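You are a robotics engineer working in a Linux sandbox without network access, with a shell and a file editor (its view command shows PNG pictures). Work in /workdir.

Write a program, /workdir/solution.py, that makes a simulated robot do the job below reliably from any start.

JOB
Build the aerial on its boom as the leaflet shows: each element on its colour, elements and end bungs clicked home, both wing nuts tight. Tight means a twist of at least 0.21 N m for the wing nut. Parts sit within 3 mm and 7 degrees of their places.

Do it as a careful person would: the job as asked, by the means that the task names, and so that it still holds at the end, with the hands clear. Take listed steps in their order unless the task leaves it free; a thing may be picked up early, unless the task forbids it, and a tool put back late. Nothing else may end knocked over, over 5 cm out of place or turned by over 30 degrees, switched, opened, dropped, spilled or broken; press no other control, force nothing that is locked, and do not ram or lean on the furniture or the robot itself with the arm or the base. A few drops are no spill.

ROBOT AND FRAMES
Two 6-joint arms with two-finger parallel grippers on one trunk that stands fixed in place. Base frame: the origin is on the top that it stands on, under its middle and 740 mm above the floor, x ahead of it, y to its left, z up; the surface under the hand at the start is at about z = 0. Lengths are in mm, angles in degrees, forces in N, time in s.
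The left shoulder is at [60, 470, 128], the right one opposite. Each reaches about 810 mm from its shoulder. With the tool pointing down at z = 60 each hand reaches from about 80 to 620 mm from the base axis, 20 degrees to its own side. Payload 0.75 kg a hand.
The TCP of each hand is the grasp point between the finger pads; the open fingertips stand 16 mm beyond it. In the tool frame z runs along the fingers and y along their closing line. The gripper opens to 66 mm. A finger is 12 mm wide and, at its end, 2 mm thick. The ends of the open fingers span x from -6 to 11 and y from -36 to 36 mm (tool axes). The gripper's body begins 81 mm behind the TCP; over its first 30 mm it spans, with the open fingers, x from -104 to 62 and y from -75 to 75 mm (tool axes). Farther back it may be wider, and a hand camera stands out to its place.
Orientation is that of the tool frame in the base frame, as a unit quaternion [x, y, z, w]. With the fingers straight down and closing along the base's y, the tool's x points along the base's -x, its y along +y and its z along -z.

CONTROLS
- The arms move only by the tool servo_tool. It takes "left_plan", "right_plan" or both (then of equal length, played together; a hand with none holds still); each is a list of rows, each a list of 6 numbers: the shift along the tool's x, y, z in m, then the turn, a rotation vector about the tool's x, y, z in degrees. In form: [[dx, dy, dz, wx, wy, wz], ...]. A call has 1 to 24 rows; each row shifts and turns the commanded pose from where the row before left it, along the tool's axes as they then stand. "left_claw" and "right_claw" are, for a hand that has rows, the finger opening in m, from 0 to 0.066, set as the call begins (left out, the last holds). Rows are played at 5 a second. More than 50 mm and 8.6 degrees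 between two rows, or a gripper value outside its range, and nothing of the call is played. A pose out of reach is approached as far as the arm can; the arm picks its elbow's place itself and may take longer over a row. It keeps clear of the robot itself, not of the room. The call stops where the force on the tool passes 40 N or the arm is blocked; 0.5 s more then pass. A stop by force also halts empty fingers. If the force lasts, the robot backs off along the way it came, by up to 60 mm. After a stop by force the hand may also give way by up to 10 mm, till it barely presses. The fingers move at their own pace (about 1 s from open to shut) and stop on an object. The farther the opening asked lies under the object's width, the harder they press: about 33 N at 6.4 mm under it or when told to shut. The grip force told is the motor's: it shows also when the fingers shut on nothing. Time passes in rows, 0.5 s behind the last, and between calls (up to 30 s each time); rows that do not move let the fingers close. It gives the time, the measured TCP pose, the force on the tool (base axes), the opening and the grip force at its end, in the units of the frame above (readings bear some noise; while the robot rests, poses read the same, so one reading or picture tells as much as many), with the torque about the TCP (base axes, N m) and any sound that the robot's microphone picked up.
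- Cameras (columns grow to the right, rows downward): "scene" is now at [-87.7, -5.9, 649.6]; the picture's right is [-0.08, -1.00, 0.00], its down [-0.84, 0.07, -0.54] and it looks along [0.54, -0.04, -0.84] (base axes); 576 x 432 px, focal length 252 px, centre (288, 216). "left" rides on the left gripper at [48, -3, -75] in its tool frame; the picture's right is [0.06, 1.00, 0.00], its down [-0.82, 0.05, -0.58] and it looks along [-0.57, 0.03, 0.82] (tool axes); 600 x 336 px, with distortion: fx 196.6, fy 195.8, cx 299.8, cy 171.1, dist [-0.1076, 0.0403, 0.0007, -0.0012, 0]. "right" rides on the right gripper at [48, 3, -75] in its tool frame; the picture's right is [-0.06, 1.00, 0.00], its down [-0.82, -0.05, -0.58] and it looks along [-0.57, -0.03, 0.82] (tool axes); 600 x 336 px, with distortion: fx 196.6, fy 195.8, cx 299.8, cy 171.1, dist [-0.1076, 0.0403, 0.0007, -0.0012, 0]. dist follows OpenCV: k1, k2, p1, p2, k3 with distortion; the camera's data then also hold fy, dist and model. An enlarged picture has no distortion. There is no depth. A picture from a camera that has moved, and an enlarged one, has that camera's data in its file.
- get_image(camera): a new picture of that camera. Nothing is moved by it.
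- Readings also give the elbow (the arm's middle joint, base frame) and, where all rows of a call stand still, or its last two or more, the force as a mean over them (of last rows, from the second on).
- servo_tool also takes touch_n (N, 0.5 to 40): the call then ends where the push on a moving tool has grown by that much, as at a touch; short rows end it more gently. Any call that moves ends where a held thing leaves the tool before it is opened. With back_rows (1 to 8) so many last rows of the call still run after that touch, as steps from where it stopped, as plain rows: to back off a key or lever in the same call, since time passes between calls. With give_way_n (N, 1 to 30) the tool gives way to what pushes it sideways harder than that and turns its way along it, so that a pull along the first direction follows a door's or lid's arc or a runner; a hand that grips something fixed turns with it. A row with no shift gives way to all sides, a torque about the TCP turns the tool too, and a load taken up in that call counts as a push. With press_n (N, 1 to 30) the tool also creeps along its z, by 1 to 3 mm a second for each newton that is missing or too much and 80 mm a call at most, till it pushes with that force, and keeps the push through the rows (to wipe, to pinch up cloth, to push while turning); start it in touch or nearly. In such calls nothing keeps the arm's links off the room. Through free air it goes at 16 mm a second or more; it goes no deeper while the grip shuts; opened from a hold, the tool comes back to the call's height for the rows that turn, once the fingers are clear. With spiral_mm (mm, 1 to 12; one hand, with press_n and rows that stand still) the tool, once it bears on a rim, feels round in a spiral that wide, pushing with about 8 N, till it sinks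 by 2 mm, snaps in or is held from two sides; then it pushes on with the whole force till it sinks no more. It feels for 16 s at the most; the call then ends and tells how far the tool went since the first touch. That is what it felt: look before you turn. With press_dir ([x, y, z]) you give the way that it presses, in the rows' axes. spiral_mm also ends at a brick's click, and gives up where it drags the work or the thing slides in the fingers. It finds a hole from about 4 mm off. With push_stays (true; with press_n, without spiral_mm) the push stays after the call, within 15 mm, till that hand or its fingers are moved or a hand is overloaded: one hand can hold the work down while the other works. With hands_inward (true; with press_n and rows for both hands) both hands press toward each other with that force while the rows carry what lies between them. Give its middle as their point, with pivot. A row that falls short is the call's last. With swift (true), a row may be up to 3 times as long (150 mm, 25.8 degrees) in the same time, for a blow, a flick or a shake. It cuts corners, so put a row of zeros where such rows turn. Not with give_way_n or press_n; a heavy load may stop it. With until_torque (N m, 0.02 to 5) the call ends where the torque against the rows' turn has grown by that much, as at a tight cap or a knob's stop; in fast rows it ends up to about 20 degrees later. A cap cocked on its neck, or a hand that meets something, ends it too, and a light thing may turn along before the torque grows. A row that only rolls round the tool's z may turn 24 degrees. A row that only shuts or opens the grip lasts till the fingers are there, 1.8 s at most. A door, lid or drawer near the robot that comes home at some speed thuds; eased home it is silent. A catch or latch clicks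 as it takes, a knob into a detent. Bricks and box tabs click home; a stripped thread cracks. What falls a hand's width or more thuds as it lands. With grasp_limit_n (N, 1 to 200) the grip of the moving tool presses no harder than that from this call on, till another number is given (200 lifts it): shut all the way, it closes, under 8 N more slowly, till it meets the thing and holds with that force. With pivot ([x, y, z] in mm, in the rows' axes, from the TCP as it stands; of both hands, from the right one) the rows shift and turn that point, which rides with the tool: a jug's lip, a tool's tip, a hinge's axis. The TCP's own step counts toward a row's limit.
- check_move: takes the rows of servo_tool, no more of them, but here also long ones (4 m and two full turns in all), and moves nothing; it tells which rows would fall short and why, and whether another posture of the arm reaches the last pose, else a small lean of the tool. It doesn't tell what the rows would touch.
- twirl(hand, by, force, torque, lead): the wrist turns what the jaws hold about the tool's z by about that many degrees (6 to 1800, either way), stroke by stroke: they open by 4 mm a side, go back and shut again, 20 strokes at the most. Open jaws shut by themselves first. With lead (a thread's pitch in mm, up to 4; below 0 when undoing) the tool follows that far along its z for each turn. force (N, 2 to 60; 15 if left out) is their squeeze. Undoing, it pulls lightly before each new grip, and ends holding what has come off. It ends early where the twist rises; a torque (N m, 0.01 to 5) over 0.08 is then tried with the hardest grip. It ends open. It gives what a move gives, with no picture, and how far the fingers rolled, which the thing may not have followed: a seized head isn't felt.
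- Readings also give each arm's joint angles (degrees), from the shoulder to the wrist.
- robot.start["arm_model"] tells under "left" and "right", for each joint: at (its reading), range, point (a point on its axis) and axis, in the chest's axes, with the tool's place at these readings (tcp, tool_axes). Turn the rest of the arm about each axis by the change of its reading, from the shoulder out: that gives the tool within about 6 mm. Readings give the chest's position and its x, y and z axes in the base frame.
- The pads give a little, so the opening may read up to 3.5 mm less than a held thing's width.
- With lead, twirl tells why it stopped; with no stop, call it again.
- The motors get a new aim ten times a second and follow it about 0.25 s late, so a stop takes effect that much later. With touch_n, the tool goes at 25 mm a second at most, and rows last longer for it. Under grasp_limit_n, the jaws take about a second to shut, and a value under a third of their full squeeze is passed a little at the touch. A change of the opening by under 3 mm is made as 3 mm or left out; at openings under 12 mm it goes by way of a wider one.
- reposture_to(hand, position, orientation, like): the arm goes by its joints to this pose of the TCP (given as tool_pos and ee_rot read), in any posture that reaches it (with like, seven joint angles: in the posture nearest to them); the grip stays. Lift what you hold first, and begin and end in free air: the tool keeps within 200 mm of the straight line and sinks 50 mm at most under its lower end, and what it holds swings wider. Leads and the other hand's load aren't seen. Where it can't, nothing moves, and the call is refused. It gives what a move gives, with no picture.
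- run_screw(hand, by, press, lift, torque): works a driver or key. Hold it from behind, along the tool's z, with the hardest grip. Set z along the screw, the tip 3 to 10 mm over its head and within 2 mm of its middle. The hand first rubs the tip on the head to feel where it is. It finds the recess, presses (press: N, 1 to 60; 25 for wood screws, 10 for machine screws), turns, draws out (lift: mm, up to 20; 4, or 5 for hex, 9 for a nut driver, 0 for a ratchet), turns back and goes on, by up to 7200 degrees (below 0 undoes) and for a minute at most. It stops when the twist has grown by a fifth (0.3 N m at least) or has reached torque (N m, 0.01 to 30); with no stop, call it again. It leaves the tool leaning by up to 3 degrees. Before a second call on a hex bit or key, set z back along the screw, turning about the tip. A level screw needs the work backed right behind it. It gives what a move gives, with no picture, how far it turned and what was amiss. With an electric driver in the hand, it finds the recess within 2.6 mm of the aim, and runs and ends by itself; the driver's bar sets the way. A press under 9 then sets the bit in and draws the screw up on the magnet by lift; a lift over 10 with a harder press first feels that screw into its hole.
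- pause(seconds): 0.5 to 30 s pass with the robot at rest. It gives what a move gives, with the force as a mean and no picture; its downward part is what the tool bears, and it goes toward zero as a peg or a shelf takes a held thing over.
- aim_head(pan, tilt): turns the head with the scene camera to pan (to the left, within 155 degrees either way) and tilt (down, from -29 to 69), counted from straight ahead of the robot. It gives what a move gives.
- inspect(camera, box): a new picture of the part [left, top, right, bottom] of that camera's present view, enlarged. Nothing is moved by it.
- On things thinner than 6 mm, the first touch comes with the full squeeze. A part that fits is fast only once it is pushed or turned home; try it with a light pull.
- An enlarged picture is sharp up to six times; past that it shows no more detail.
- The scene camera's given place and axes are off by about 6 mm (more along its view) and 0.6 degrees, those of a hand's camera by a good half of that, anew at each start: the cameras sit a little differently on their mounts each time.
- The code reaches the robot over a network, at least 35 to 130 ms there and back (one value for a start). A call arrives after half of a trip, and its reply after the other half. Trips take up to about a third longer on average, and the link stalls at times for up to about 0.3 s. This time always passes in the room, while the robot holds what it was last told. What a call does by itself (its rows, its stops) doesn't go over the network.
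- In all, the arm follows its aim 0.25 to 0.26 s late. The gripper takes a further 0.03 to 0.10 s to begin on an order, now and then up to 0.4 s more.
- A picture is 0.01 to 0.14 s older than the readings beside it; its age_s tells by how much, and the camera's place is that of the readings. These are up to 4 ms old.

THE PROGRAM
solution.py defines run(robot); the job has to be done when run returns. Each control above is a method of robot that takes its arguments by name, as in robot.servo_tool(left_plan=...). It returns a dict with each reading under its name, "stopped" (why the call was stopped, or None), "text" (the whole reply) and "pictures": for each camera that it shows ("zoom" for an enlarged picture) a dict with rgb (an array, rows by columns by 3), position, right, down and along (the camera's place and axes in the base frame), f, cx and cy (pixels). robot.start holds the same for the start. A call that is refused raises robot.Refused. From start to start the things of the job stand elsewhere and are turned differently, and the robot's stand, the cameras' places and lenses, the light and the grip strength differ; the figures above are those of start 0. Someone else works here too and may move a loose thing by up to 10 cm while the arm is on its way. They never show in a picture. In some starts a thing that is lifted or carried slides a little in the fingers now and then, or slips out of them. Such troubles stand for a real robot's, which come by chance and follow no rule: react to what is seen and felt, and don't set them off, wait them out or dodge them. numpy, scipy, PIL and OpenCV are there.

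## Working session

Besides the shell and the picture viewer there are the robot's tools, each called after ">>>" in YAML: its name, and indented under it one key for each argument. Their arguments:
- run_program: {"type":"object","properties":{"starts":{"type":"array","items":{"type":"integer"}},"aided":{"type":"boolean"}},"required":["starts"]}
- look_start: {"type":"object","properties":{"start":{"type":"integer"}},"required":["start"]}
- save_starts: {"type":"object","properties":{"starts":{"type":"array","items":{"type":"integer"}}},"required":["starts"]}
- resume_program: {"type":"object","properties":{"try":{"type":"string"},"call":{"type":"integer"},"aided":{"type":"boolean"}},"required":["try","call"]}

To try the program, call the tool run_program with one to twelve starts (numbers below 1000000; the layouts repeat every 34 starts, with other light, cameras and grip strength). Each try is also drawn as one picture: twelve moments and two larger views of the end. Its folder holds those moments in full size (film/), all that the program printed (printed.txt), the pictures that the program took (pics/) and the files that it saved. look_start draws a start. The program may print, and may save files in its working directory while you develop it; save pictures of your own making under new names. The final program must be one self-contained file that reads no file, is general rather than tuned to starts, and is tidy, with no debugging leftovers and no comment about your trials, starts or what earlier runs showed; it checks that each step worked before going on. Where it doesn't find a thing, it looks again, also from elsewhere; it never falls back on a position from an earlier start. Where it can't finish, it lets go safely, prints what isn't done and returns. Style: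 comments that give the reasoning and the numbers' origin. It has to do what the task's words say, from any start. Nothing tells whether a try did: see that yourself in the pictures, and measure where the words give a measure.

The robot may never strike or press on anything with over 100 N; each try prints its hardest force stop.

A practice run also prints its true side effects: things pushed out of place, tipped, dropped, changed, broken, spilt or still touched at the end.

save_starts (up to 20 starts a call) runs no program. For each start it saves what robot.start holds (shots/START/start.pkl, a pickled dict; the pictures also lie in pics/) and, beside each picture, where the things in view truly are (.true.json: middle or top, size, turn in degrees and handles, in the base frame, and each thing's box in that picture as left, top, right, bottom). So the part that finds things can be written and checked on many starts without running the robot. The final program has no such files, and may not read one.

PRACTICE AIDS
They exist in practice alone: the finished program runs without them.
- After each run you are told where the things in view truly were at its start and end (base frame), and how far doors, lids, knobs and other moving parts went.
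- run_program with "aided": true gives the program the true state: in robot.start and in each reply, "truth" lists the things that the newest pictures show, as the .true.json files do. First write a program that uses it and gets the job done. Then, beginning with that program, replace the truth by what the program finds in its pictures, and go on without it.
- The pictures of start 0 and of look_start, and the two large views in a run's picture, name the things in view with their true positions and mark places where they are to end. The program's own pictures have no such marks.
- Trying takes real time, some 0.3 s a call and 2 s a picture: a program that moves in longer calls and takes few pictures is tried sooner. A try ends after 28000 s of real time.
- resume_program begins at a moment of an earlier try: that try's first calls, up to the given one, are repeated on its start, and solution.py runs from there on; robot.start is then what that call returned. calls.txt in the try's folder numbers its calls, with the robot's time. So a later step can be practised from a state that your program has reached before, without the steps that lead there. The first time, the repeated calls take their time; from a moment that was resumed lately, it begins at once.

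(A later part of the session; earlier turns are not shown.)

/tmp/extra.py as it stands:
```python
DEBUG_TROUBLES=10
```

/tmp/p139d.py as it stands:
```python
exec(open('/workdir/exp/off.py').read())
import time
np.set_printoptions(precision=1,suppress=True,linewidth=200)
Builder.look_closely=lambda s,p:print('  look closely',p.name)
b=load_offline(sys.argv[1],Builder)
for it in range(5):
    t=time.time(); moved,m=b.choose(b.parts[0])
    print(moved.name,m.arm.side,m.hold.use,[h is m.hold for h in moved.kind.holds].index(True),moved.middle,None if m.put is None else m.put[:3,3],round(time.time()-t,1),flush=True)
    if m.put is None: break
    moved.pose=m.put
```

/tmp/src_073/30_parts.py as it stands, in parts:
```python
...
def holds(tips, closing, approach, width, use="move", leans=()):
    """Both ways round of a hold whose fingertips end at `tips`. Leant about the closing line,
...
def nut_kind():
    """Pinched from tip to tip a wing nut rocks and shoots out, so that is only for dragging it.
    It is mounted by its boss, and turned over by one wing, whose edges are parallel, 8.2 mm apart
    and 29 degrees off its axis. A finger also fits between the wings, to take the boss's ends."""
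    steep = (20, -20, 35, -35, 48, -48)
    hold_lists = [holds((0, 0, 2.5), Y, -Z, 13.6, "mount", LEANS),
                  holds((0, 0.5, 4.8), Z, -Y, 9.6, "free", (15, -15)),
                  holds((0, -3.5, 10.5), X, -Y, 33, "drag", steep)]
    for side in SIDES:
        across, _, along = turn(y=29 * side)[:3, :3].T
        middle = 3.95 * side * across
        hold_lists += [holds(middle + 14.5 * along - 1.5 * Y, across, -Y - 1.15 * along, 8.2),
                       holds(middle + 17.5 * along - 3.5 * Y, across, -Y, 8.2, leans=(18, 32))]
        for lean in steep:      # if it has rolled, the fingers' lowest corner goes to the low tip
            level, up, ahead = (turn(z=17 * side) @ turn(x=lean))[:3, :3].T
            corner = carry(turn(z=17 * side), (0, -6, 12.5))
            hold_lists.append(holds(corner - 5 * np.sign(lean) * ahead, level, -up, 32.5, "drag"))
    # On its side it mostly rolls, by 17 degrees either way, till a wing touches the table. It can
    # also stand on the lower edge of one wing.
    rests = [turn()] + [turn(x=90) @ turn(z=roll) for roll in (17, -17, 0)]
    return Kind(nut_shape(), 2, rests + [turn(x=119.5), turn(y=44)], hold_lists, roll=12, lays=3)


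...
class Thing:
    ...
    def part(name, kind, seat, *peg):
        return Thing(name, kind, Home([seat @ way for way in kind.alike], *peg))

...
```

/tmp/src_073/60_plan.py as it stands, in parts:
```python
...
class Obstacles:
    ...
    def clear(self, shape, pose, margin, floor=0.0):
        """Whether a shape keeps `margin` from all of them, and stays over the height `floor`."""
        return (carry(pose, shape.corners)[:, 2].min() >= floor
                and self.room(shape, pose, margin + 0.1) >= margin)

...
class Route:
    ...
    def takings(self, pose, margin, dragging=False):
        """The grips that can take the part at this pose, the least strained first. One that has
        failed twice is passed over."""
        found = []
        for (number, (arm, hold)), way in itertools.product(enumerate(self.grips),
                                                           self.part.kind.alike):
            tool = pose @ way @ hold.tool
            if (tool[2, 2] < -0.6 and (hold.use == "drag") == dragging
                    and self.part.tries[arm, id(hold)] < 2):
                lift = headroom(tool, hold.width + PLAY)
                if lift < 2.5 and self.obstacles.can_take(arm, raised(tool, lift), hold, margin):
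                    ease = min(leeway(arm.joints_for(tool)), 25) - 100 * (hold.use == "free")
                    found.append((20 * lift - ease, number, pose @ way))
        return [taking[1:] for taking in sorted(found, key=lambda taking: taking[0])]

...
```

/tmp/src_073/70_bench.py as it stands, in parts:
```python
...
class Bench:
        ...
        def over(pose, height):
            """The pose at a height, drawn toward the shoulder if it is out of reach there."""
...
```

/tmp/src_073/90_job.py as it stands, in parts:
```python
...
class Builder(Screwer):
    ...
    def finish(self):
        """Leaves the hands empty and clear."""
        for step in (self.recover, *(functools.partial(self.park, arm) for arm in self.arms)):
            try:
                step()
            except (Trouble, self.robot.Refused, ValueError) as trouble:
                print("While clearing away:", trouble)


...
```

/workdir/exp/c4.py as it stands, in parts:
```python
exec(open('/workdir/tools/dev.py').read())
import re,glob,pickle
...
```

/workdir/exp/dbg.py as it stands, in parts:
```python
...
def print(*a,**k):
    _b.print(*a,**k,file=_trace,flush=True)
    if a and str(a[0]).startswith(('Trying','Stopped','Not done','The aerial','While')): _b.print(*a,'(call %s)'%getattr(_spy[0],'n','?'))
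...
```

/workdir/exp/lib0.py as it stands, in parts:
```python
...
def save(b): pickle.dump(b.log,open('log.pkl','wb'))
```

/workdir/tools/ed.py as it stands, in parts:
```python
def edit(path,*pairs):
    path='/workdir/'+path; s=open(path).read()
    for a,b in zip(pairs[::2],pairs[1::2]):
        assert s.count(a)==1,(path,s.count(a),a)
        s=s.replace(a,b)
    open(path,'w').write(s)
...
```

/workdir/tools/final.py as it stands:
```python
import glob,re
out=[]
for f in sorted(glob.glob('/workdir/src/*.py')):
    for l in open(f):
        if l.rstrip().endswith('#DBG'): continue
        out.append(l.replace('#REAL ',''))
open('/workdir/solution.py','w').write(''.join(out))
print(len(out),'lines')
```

View /tmp/s.png

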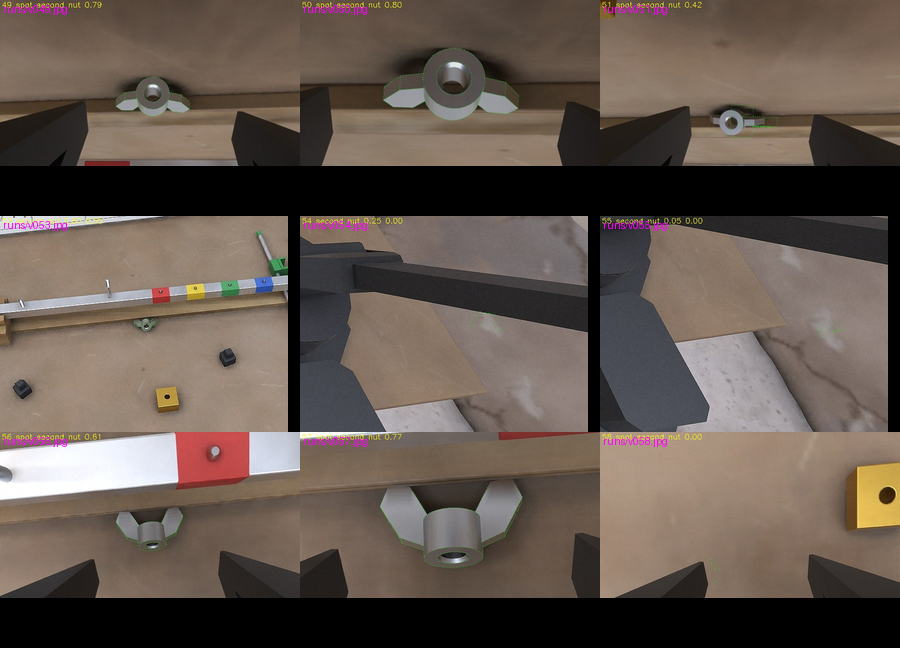

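```bash
cd /workdir && cat > /tmp/e2.py <<'E'
import sys; sys.path.insert(0,'/workdir/tools')
from ed import *
edit('src/30_parts.py','holds((0, -3.5, 10.5), X, -Y, 33, "drag", steep)','holds((0, -3.5, 11.5), X, -Y, 33, "drag", steep)')
edit('src/60_plan.py',
'''        """The grips that can take the part at this pose, the least strained first. One that has
        failed twice is passed over."""
''','''        """The grips that can take the part at this pose, the least strained first. One that has
        failed twice is passed over. The more a drag leans, the less of a finger meets the part."""
''',
'''                    found.append((20 * lift - ease, number, pose @ way))
''','''                    lean = dragging * (1 + tool[2, 2])
                    found.append((20 * lift + 40 * lean - ease, number, pose @ way))
''')
edit('src/90_job.py',
'''        """Leaves the hands empty and clear."""
        for step in (self.recover, *(functools.partial(self.park, arm) for arm in self.arms)):
            try:
                step()
            except (Trouble, self.robot.Refused, ValueError) as trouble:
                print("While clearing away:", trouble)
''','''        """Leaves the hands empty and clear; each step of that has three tries."""
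        for step in (self.recover, *(functools.partial(self.park, arm) for arm in self.arms)):
            for _ in range(3):
                try:
                    step()
                    break
                except (Trouble, self.robot.Refused, ValueError) as trouble:
                    print("While clearing away:", trouble)
''')
E
python3 /tmp/e2.py; ls runs/073_start139/state1*.pkl | head -20; (python3 /tmp/p139d.py runs/073_start139/state135.pkl > /tmp/a.txt 2>&1 &  python3 /tmp/p139d.py runs/073_start139/state186.pkl > /tmp/b.txt 2>&1; wait); cat /tmp/a.txt /tmp/b.txt
```

```text
runs/073_start139/state1008.pkl
runs/073_start139/state1041.pkl
runs/073_start139/state1334.pkl
runs/073_start139/state135.pkl
runs/073_start139/state1367.pkl
runs/073_start139/state157.pkl
runs/073_start139/state1643.pkl
runs/073_start139/state186.pkl
second nut right drag 27 [349.8 -32.7   6.8] [303.4 -17.1   8.8] 2.2
second nut right move 52 [312.2 -19.1   8.8] [177.8  35.5   6.8] 2.4
first bung right move 11 [ 282.  -135.7   12.1] [ 260.  -127.9    8.5] 1.2
first bung right mount 0 [ 260.  -140.     8.5] None 1.0
first bung right move 11 [ 282.  -135.7   12.1] [ 260.  -127.9    8.5] 1.5
first bung right mount 0 [ 260.  -140.     8.5] None 1.4
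```

```bash
cd /workdir && python3 tools/final.py && python3 tools/lint.py; awk 'length>100' solution.py; grep -n "DBG\|debug\|print(" solution.py; cp solution.py /tmp/final_074.py; rm -rf /tmp/src_074; cp -r src /tmp/src_074
```

```text
2684 lines
undefined set()
unused globals []
unread attrs set()
2661:                print("Trying again:", trouble)
2673:                    print("While clearing away:", trouble)
2681:        print("Stopped:", trouble)
2684:    print("Not done: " + ", ".join(left) if left else "The aerial is built.")
```

>>> run_program:
  starts: [149,150,151,152,153,154,155,156,157,158,159,160]

```text
start 149: the program ran to its end; ended at 2729 s after 1516 calls; force stops 0; side effects: none; picture: runs/074_start149/film.png
truly, at the start (base frame, mm): 
truly, at the end (base frame, mm): loop dipole middle [328.0, 3.0, 45.0], turned 90.0 degrees; orange rain cover middle [328.0, 3.0, 60.0], turned 90.0 degrees; three-rod reflector middle [328.0, 101.0, 78.0], turned -90.0 degrees; red element middle [328.0, -65.0, 48.0], turned -90.0 degrees; yellow element middle [328.0, -112.0, 48.0], turned -90.0 degrees; green element middle [327.0, -159.0, 48.0], turned 90.0 degrees; blue element middle [327.0, -206.0, 48.0], turned -90.0 degrees; white element middle [327.0, -253.0, 48.0], turned -90.0 degrees; wing nut middle [328.0, 3.0, 80.0], turned 122.0 degrees; wing nut middle [328.0, 118.0, 57.0], turned -140.0 degrees; black end bung middle [327.0, -308.0, 37.0], turned -161.0 degrees; black end bung middle [328.0, 177.0, 37.0], turned 0.0 degrees; tool block middle [318.0, 820.0, 35.0], turned 0.0 degrees
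Trying again: the blue element sits too deep in the fingers
The aerial is built.

start 150: the program ran to its end; ended at 2909 s after 1706 calls; force stops 0; side effects: none; picture: runs/074_start150/film.png
truly, at the start (base frame, mm): 
truly, at the end (base frame, mm): loop dipole middle [378.0, -41.0, 45.0], turned -90.0 degrees; brass matching block middle [378.0, -41.0, 57.0], turned 90.0 degrees; orange rain cover middle [378.0, -42.0, 60.0], turned -90.0 degrees; three-rod reflector middle [379.0, 57.0, 78.0], turned -90.0 degrees; red element middle [378.0, -109.0, 48.0], turned -90.0 degrees; yellow element middle [378.0, -156.0, 48.0], turned -90.0 degrees; green element middle [378.0, -203.0, 48.0], turned 90.0 degrees; blue element middle [378.0, -250.0, 48.0], turned 90.0 degrees; white element middle [377.0, -297.0, 48.0], turned 90.0 degrees; wing nut middle [378.0, -41.0, 80.0], turned -30.0 degrees; wing nut middle [379.0, 74.0, 57.0], turned 36.0 degrees; black end bung middle [379.0, 133.0, 37.0], turned 180.0 degrees; black end bung middle [377.0, -351.0, 37.0], turned 8.0 degrees; tool block middle [368.0, 770.0, 35.0], turned 0.0 degrees
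Trying again: the reflector can't be mounted as it is held
The aerial is built.

start 151: the program ran to its end; ended at 2815 s after 1612 calls; force stops 0; side effects: none; picture: runs/074_start151/film.png
truly, at the start (base frame, mm): loop dipole middle [366.0, 396.0, 9.0], turned 109.0 degrees; brass matching block middle [145.0, -63.0, 9.0], turned -114.0 degrees; orange rain cover middle [205.0, -12.0, 11.0], turned 37.0 degrees; three-rod reflector middle [432.0, 260.0, 42.0], turned 92.0 degrees; red element middle [44.0, -206.0, 9.0], turned -107.0 degrees; yellow element middle [344.0, -287.0, 9.0], turned 178.0 degrees; green element middle [394.0, -257.0, 9.0], turned 179.0 degrees; blue element middle [217.0, -264.0, 9.0], turned -147.0 degrees; white element middle [230.0, -422.0, 9.0], turned -132.0 degrees; wing nut middle [457.0, -347.0, 7.0], turned -137.0 degrees; wing nut middle [445.0, -410.0, 7.0], turned 158.0 degrees; black end bung middle [95.0, -67.0, 12.0], turned -127.0 degrees; black end bung middle [208.0, 110.0, 12.0], turned -117.0 degrees; aerial boom middle [278.0, -60.0, 56.0], turned -90.0 degrees; leaflet middle [535.0, -45.0, 133.0], turned -89.0 degrees
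truly, at the end (base frame, mm): loop dipole middle [278.0, 2.0, 45.0], turned -90.0 degrees; orange rain cover middle [278.0, 3.0, 60.0], turned 180.0 degrees; three-rod reflector middle [278.0, 101.0, 78.0], turned -90.0 degrees; red element middle [278.0, -65.0, 48.0], turned -90.0 degrees; yellow element middle [278.0, -112.0, 48.0], turned 90.0 degrees; green element middle [278.0, -159.0, 48.0], turned -90.0 degrees; blue element middle [278.0, -206.0, 48.0], turned -90.0 degrees; white element middle [278.0, -253.0, 48.0], turned 90.0 degrees; wing nut middle [278.0, 118.0, 57.0], turned 45.0 degrees; wing nut middle [278.0, 3.0, 80.0], turned -98.0 degrees; black end bung middle [279.0, 178.0, 37.0], turned 0.0 degrees; black end bung middle [278.0, -307.0, 37.0], turned 0.0 degrees
Trying again: the yellow element is not where it was
Trying again: the yellow element sits too deep in the fingers
The aerial is built.

start 152: the program ran to its end; ended at 2900 s after 1661 calls; force stops 0; side effects: none; picture: runs/074_start152/film.png
truly, at the start (base frame, mm): loop dipole middle [166.0, 268.0, 9.0], turned -4.0 degrees; brass matching block middle [469.0, 215.0, 9.0], turned 87.0 degrees; orange rain cover middle [156.0, -302.0, 11.0], turned -71.0 degrees; three-rod reflector middle [493.0, 352.0, 42.0], turned -72.0 degrees; red element middle [463.0, -505.0, 9.0], turned -105.0 degrees; yellow element middle [362.0, -303.0, 12.0], turned -93.0 degrees; green element middle [595.0, -321.0, 9.0], turned 13.0 degrees; blue element middle [236.0, -508.0, 9.0], turned 9.0 degrees; white element middle [439.0, -384.0, 9.0], turned 68.0 degrees; wing nut middle [318.0, -162.0, 7.0], turned -38.0 degrees; wing nut middle [103.0,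 -97.0, 7.0], turned -141.0 degrees; black end bung middle [250.0, 110.0, 12.0], turned -123.0 degrees; black end bung middle [202.0, -23.0, 12.0], turned -108.0 degrees; aerial boom middle [378.0, -10.0, 56.0], turned -90.0 degrees; leaflet middle [656.0, 30.0, 133.0], turned -94.0 degrees
truly, at the end (base frame, mm): loop dipole middle [378.0, 58.0, 45.0], turned -90.0 degrees; brass matching block middle [378.0, 58.0, 57.0], turned 0.0 degrees; orange rain cover middle [378.0, 58.0, 60.0], turned 90.0 degrees; three-rod reflector middle [378.0, 157.0, 78.0], turned -90.0 degrees; red element middle [378.0, -10.0, 48.0], turned -90.0 degrees; yellow element middle [378.0, -57.0, 48.0], turned 90.0 degrees; green element middle [378.0, -104.0, 48.0], turned 90.0 degrees; blue element middle [378.0, -151.0, 48.0], turned -90.0 degrees; white element middle [377.0, -198.0, 48.0], turned -90.0 degrees; wing nut middle [378.0, 173.0, 57.0], turned -145.0 degrees; wing nut middle [378.0, 58.0, 80.0], turned 159.0 degrees; black end bung middle [377.0, -252.0, 37.0], turned 7.0 degrees; black end bung middle [379.0, 233.0, 37.0], turned 180.0 degrees
Trying again: stopped in row 22 (right hand): the held thing left the tool; the commanded pose is now the measured one
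Trying again: the second bung is not where it was
Trying again: stopped in row 8 (left hand): the held thing left the tool; the commanded pose is now the measured one
The aerial is built.

start 153: the program ran to its end; ended at 2777 s after 1585 calls; force stops 0; side effects: none; picture: runs/074_start153/film.png
truly, at the start (base frame, mm): loop dipole middle [337.0, 283.0, 9.0], turned 91.0 degrees; brass matching block middle [178.0, -251.0, 9.0], turned -174.0 degrees; orange rain cover middle [172.0, -322.0, 11.0], turned 95.0 degrees; three-rod reflector middle [299.0, 116.0, 42.0], turned -4.0 degrees; red element middle [353.0, -502.0, 9.0], turned 83.0 degrees; yellow element middle [457.0, -407.0, 9.0], turned -75.0 degrees; green element middle [502.0, -148.0, 9.0], turned 172.0 degrees; blue element middle [349.0, -637.0, 9.0], turned -27.0 degrees; white element middle [449.0, -210.0, 9.0], turned -3.0 degrees; wing nut middle [163.0, -103.0, 7.0], turned -45.0 degrees; wing nut middle [310.0, -216.0, 7.0], turned 102.0 degrees; black end bung middle [273.0, -94.0, 12.0], turned -111.0 degrees; black end bung middle [206.0, -49.0, 12.0], turned -95.0 degrees; aerial boom middle [378.0, -110.0, 56.0], turned -90.0 degrees; leaflet middle [680.0, -120.0, 133.0], turned -90.0 degrees
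truly, at the end (base frame, mm): loop dipole middle [378.0, -44.0, 45.0], turned 90.0 degrees; orange rain cover middle [378.0, -44.0, 60.0], turned 90.0 degrees; three-rod reflector middle [378.0, 55.0, 78.0], turned -90.0 degrees; red element middle [378.0, -112.0, 48.0], turned -91.0 degrees; yellow element middle [378.0, -159.0, 48.0], turned -90.0 degrees; green element middle [378.0, -206.0, 48.0], turned -90.0 degrees; blue element middle [378.0, -253.0, 48.0], turned 90.0 degrees; white element middle [378.0, -300.0, 48.0], turned 90.0 degrees; wing nut middle [378.0, -44.0, 80.0], turned -150.0 degrees; wing nut middle [379.0, 71.0, 57.0], turned 44.0 degrees; black end bung middle [377.0, -354.0, 37.0], turned 0.0 degrees; black end bung middle [379.0, 130.0, 37.0], turned -16.0 degrees; tool block middle [368.0, 770.0, 35.0], turned 0.0 degrees
The aerial is built.

start 154: the program ran to its end; ended at 2468 s after 1452 calls; force stops 0; side effects: none; picture: runs/074_start154/film.png
truly, at the start (base frame, mm): 
truly, at the end (base frame, mm): loop dipole middle [378.0, 8.0, 45.0], turned 90.0 degrees; orange rain cover middle [378.0, 8.0, 60.0], turned 90.0 degrees; three-rod reflector middle [379.0, 107.0, 78.0], turned -90.0 degrees; red element middle [378.0, -60.0, 48.0], turned -90.0 degrees; yellow element middle [378.0, -107.0, 48.0], turned -90.0 degrees; green element middle [378.0, -154.0, 48.0], turned -90.0 degrees; blue element middle [377.0, -201.0, 48.0], turned 90.0 degrees; white element middle [377.0, -248.0, 48.0], turned 90.0 degrees; wing nut middle [378.0, 123.0, 57.0], turned 41.0 degrees; wing nut middle [378.0, 8.0, 80.0], turned -143.0 degrees; black end bung middle [379.0, 183.0, 37.0], turned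 109.0 degrees; black end bung middle [377.0, -302.0, 37.0], turned 12.0 degrees; electric cross screwdriver middle [368.0, 819.0, 159.0], turned 0.0 degrees; way bar (green end pushed in: it drives in; red: o middle [368.0, 814.0, 108.0], slid to 5.0 (shut -5.0, open 5.0); electric cross screwdriver shaft middle [368.0, 820.0, 55.0], turned to -0.0 degrees (shut 0.0, open 360.0); tool block middle [368.0, 820.0, 35.0], turned 0.0 degrees
truly, parts that move: way bar (green end pushed in: it drives in; red: o slides from -5 (shut) to 5 (open) mm: 5 at the start, 5 to 5 on the way, 5 at the end; electric cross screwdriver shaft turns from 0 (shut) to 360 (open) degrees: -0 at the start, -0 to -0 on the way, -0 at the end
The aerial is built.

start 155: the program ran to its end; ended at 2701 s after 1560 calls; force stops 0; side effects: none; picture: runs/074_start155/film.png
truly, at the start (base frame, mm): loop dipole middle [464.0, 400.0, 9.0], turned 64.0 degrees; brass matching block middle [253.0, -204.0, 9.0], turned 33.0 degrees; orange rain cover middle [307.0, 139.0, 11.0], turned -49.0 degrees; three-rod reflector middle [291.0, 240.0, 42.0], turned 87.0 degrees; red element middle [376.0, -643.0, 9.0], turned 6.0 degrees; yellow element middle [382.0, -389.0, 9.0], turned 64.0 degrees; green element middle [332.0, -478.0, 9.0], turned -98.0 degrees; blue element middle [531.0, -588.0, 9.0], turned -165.0 degrees; white element middle [205.0, -473.0, 9.0], turned 15.0 degrees; wing nut middle [437.0, -275.0, 7.0], turned -111.0 degrees; wing nut middle [120.0, -277.0, 7.0], turned -94.0 degrees; black end bung middle [315.0, 29.0, 12.0], turned -74.0 degrees; black end bung middle [259.0, -69.0, 12.0], turned -64.0 degrees; aerial boom middle [378.0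, -110.0, 56.0], turned -90.0 degrees; leaflet middle [623.0, -141.0, 133.0], turned -100.0 degrees
truly, at the end (base frame, mm): loop dipole middle [378.0, -45.0, 45.0], turned 90.0 degrees; brass matching block middle [378.0, -45.0, 57.0], turned -90.0 degrees; orange rain cover middle [379.0, -44.0, 60.0], turned -90.0 degrees; three-rod reflector middle [378.0, 54.0, 78.0], turned -90.0 degrees; red element middle [378.0, -113.0, 48.0], turned 90.0 degrees; yellow element middle [378.0, -160.0, 48.0], turned 90.0 degrees; green element middle [378.0, -207.0, 48.0], turned -90.0 degrees; blue element middle [378.0, -254.0, 48.0], turned 90.0 degrees; white element middle [378.0, -301.0, 48.0], turned 90.0 degrees; wing nut middle [378.0, -45.0, 80.0], turned -146.0 degrees; wing nut middle [378.0, 70.0, 57.0], turned 46.0 degrees; black end bung middle [379.0, 129.0, 37.0], turned 180.0 degrees; black end bung middle [378.0, -356.0, 37.0], turned 0.0 degrees
Trying again: the first nut is not where it was
Trying again: the white element can't be put down as it is held
The aerial is built.

start 156: the program ran to its end; ended at 2739 s after 1537 calls; force stops 0; side effects: none; picture: runs/074_start156/film.png
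truly, at the start (base frame, mm): 
truly, at the end (base frame, mm): loop dipole middle [378.0, 59.0, 45.0], turned -90.0 degrees; brass matching block middle [378.0, 59.0, 57.0], turned 90.0 degrees; orange rain cover middle [378.0, 59.0, 60.0], turned 180.0 degrees; three-rod reflector middle [378.0, 157.0, 78.0], turned -90.0 degrees; red element middle [378.0, -9.0, 48.0], turned -90.0 degrees; yellow element middle [378.0, -56.0, 48.0], turned 90.0 degrees; green element middle [378.0, -103.0, 48.0], turned -90.0 degrees; blue element middle [378.0, -150.0, 48.0], turned -90.0 degrees; white element middle [378.0, -197.0, 48.0], turned -90.0 degrees; wing nut middle [378.0, 174.0, 57.0], turned 32.0 degrees; wing nut middle [378.0, 59.0, 80.0], turned 154.0 degrees; black end bung middle [378.0, -251.0, 37.0], turned 180.0 degrees; black end bung middle [378.0, 233.0, 37.0], turned 180.0 degrees
The aerial is built.

start 157: the program ran to its end; ended at 3039 s after 1719 calls; force stops 0; side effects: none; picture: runs/074_start157/film.png
truly, at the start (base frame, mm): loop dipole middle [305.0, 324.0, 9.0], turned -107.0 degrees; brass matching block middle [245.0, -119.0, 9.0], turned -113.0 degrees; orange rain cover middle [468.0, 38.0, 11.0], turned -112.0 degrees; three-rod reflector middle [393.0, 195.0, 42.0], turned -83.0 degrees; red element middle [418.0, -595.0, 9.0], turned -92.0 degrees; yellow element middle [322.0, -39.0, 9.0], turned -3.0 degrees; green element middle [258.0, -231.0, 9.0], turned 167.0 degrees; blue element middle [600.0, -425.0, 9.0], turned 139.0 degrees; white element middle [264.0, -413.0, 9.0], turned -151.0 degrees; wing nut middle [513.0, -208.0, 7.0], turned 142.0 degrees; wing nut middle [479.0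, -311.0, 7.0], turned 88.0 degrees; black end bung middle [208.0, 20.0, 12.0], turned -101.0 degrees; black end bung middle [231.0, -72.0, 12.0], turned -61.0 degrees; aerial boom middle [378.0, -110.0, 56.0], turned -90.0 degrees; leaflet middle [662.0, -85.0, 133.0], turned -86.0 degrees
truly, at the end (base frame, mm): loop dipole middle [378.0, -45.0, 45.0], turned -90.0 degrees; brass matching block middle [378.0, -45.0, 57.0], turned 90.0 degrees; orange rain cover middle [379.0, -45.0, 60.0], turned -90.0 degrees; three-rod reflector middle [378.0, 53.0, 78.0], turned -90.0 degrees; red element middle [378.0, -113.0, 48.0], turned -90.0 degrees; yellow element middle [378.0, -160.0, 48.0], turned -90.0 degrees; green element middle [378.0, -207.0, 48.0], turned 90.0 degrees; blue element middle [378.0, -254.0, 48.0], turned 90.0 degrees; white element middle [378.0, -301.0, 48.0], turned -90.0 degrees; wing nut middle [378.0, 70.0, 57.0], turned 9.0 degrees; wing nut middle [378.0, -45.0, 80.0], turned -158.0 degrees; black end bung middle [378.0, -355.0, 37.0], turned 180.0 degrees; black end bung middle [378.0, 130.0, 37.0], turned 170.0 degrees; tool block middle [368.0, 770.0, 35.0], turned 0.0 degrees
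Trying again: the yellow element sits too deep in the fingers
Trying again: the white element can't be put down as it is held
The aerial is built.

start 158: the program ran to its end; ended at 2932 s after 1559 calls; force stops 0; side effects: none; picture: runs/074_start158/film.png
truly, at the start (base frame, mm): loop dipole middle [418.0, 441.0, 9.0], turned -119.0 degrees; brass matching block middle [508.0, -33.0, 9.0], turned -170.0 degrees; orange rain cover middle [242.0, -176.0, 11.0], turned -41.0 degrees; three-rod reflector middle [472.0, 204.0, 42.0], turned -4.0 degrees; red element middle [185.0, -358.0, 9.0], turned 89.0 degrees; yellow element middle [504.0, -479.0, 9.0], turned 73.0 degrees; green element middle [568.0, -326.0, 9.0], turned -129.0 degrees; blue element middle [420.0, -192.0, 10.0], turned -39.0 degrees; white element middle [431.0, -16.0, 9.0], turned 153.0 degrees; wing nut middle [244.0, -53.0, 7.0], turned -147.0 degrees; wing nut middle [529.0, -118.0, 7.0], turned 98.0 degrees; black end bung middle [259.0, 129.0, 12.0], turned -83.0 degrees; black end bung middle [258.0, 38.0, 12.0], turned -129.0 degrees; aerial boom middle [378.0, -10.0, 56.0], turned -90.0 degrees; leaflet middle [679.0, 18.0, 133.0], turned -89.0 degrees
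truly, at the end (base frame, mm): loop dipole middle [378.0, 60.0, 45.0], turned -90.0 degrees; orange rain cover middle [378.0, 60.0, 60.0], turned 0.0 degrees; three-rod reflector middle [378.0, 157.0, 78.0], turned -90.0 degrees; red element middle [378.0, -9.0, 48.0], turned -90.0 degrees; yellow element middle [378.0, -56.0, 48.0], turned -91.0 degrees; green element middle [378.0, -103.0, 48.0], turned -90.0 degrees; blue element middle [378.0, -150.0, 48.0], turned -90.0 degrees; white element middle [377.0, -197.0, 48.0], turned -90.0 degrees; wing nut middle [378.0, 59.0, 80.0], turned 32.0 degrees; wing nut middle [378.0, 174.0, 57.0], turned -140.0 degrees; black end bung middle [378.0, 234.0, 37.0], turned 180.0 degrees; black end bung middle [377.0, -251.0, 37.0], turned -82.0 degrees
The aerial is built.

start 159: the program ran to its end; ended at 3049 s after 1672 calls; force stops 0; side effects: none; picture: runs/074_start159/film.png
truly, at the start (base frame, mm): loop dipole middle [411.0, 385.0, 9.0], turned -73.0 degrees; brass matching block middle [333.0, -290.0, 9.0], turned -95.0 degrees; orange rain cover middle [226.0, -153.0, 11.0], turned -119.0 degrees; three-rod reflector middle [204.0, 155.0, 42.0], turned 149.0 degrees; red element middle [532.0, -496.0, 9.0], turned 105.0 degrees; yellow element middle [238.0, -535.0, 9.0], turned 20.0 degrees; green element middle [477.0, -371.0, 9.0], turned -58.0 degrees; blue element middle [432.0, -213.0, 9.0], turned 11.0 degrees; white element middle [261.0, -344.0, 9.0], turned -98.0 degrees; wing nut middle [350.0, -141.0, 7.0], turned -22.0 degrees; wing nut middle [386.0, -537.0, 7.0], turned 43.0 degrees; black end bung middle [275.0, -57.0, 12.0], turned -57.0 degrees; black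 end bung middle [302.0, -117.0, 12.0], turned -66.0 degrees; aerial boom middle [378.0, -110.0, 56.0], turned -90.0 degrees; leaflet middle [678.0, -118.0, 133.0], turned -91.0 degrees
truly, at the end (base frame, mm): loop dipole middle [378.0, -45.0, 45.0], turned -90.0 degrees; brass matching block middle [378.0, -46.0, 57.0], turned -90.0 degrees; orange rain cover middle [378.0, -45.0, 60.0], turned 180.0 degrees; three-rod reflector middle [378.0, 53.0, 78.0], turned -90.0 degrees; red element middle [378.0, -113.0, 48.0], turned 90.0 degrees; yellow element middle [378.0, -160.0, 48.0], turned -90.0 degrees; green element middle [378.0, -207.0, 48.0], turned 90.0 degrees; blue element middle [378.0, -254.0, 48.0], turned 90.0 degrees; white element middle [377.0, -301.0, 48.0], turned -90.0 degrees; wing nut middle [378.0, -45.0, 80.0], turned -144.0 degrees; wing nut middle [379.0, 70.0, 57.0], turned -139.0 degrees; black end bung middle [379.0, 129.0, 37.0], turned -110.0 degrees; black end bung middle [377.0, -355.0, 37.0], turned 29.0 degrees; tool block middle [368.0, 770.0, 35.0], turned 0.0 degrees
Trying again: stopped in row 9 (right hand): the held thing left the tool; the commanded pose is now the measured one
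Trying again: the green element sits too deep in the fingers
The aerial is built.

start 160: the program ran to its end; ended at 2630 s after 1502 calls; force stops 0; side effects: none; picture: runs/074_start160/film.png
truly, at the start (base frame, mm): 
truly, at the end (base frame, mm): loop dipole middle [328.0, 55.0, 45.0], turned 90.0 degrees; orange rain cover middle [328.0, 55.0, 60.0], turned 0.0 degrees; three-rod reflector middle [329.0, 154.0, 78.0], turned -90.0 degrees; red element middle [328.0, -12.0, 48.0], turned -90.0 degrees; yellow element middle [328.0, -59.0, 48.0], turned 90.0 degrees; green element middle [328.0, -106.0, 48.0], turned -90.0 degrees; blue element middle [328.0, -153.0, 48.0], turned -90.0 degrees; white element middle [327.0, -200.0, 48.0], turned -90.0 degrees; wing nut middle [328.0, 56.0, 80.0], turned 68.0 degrees; wing nut middle [329.0, 171.0, 57.0], turned 41.0 degrees; black end bung middle [327.0, -254.0, 37.0], turned -149.0 degrees; black end bung middle [329.0, 230.0, 37.0], turned -148.0 degrees
The aerial is built.
```

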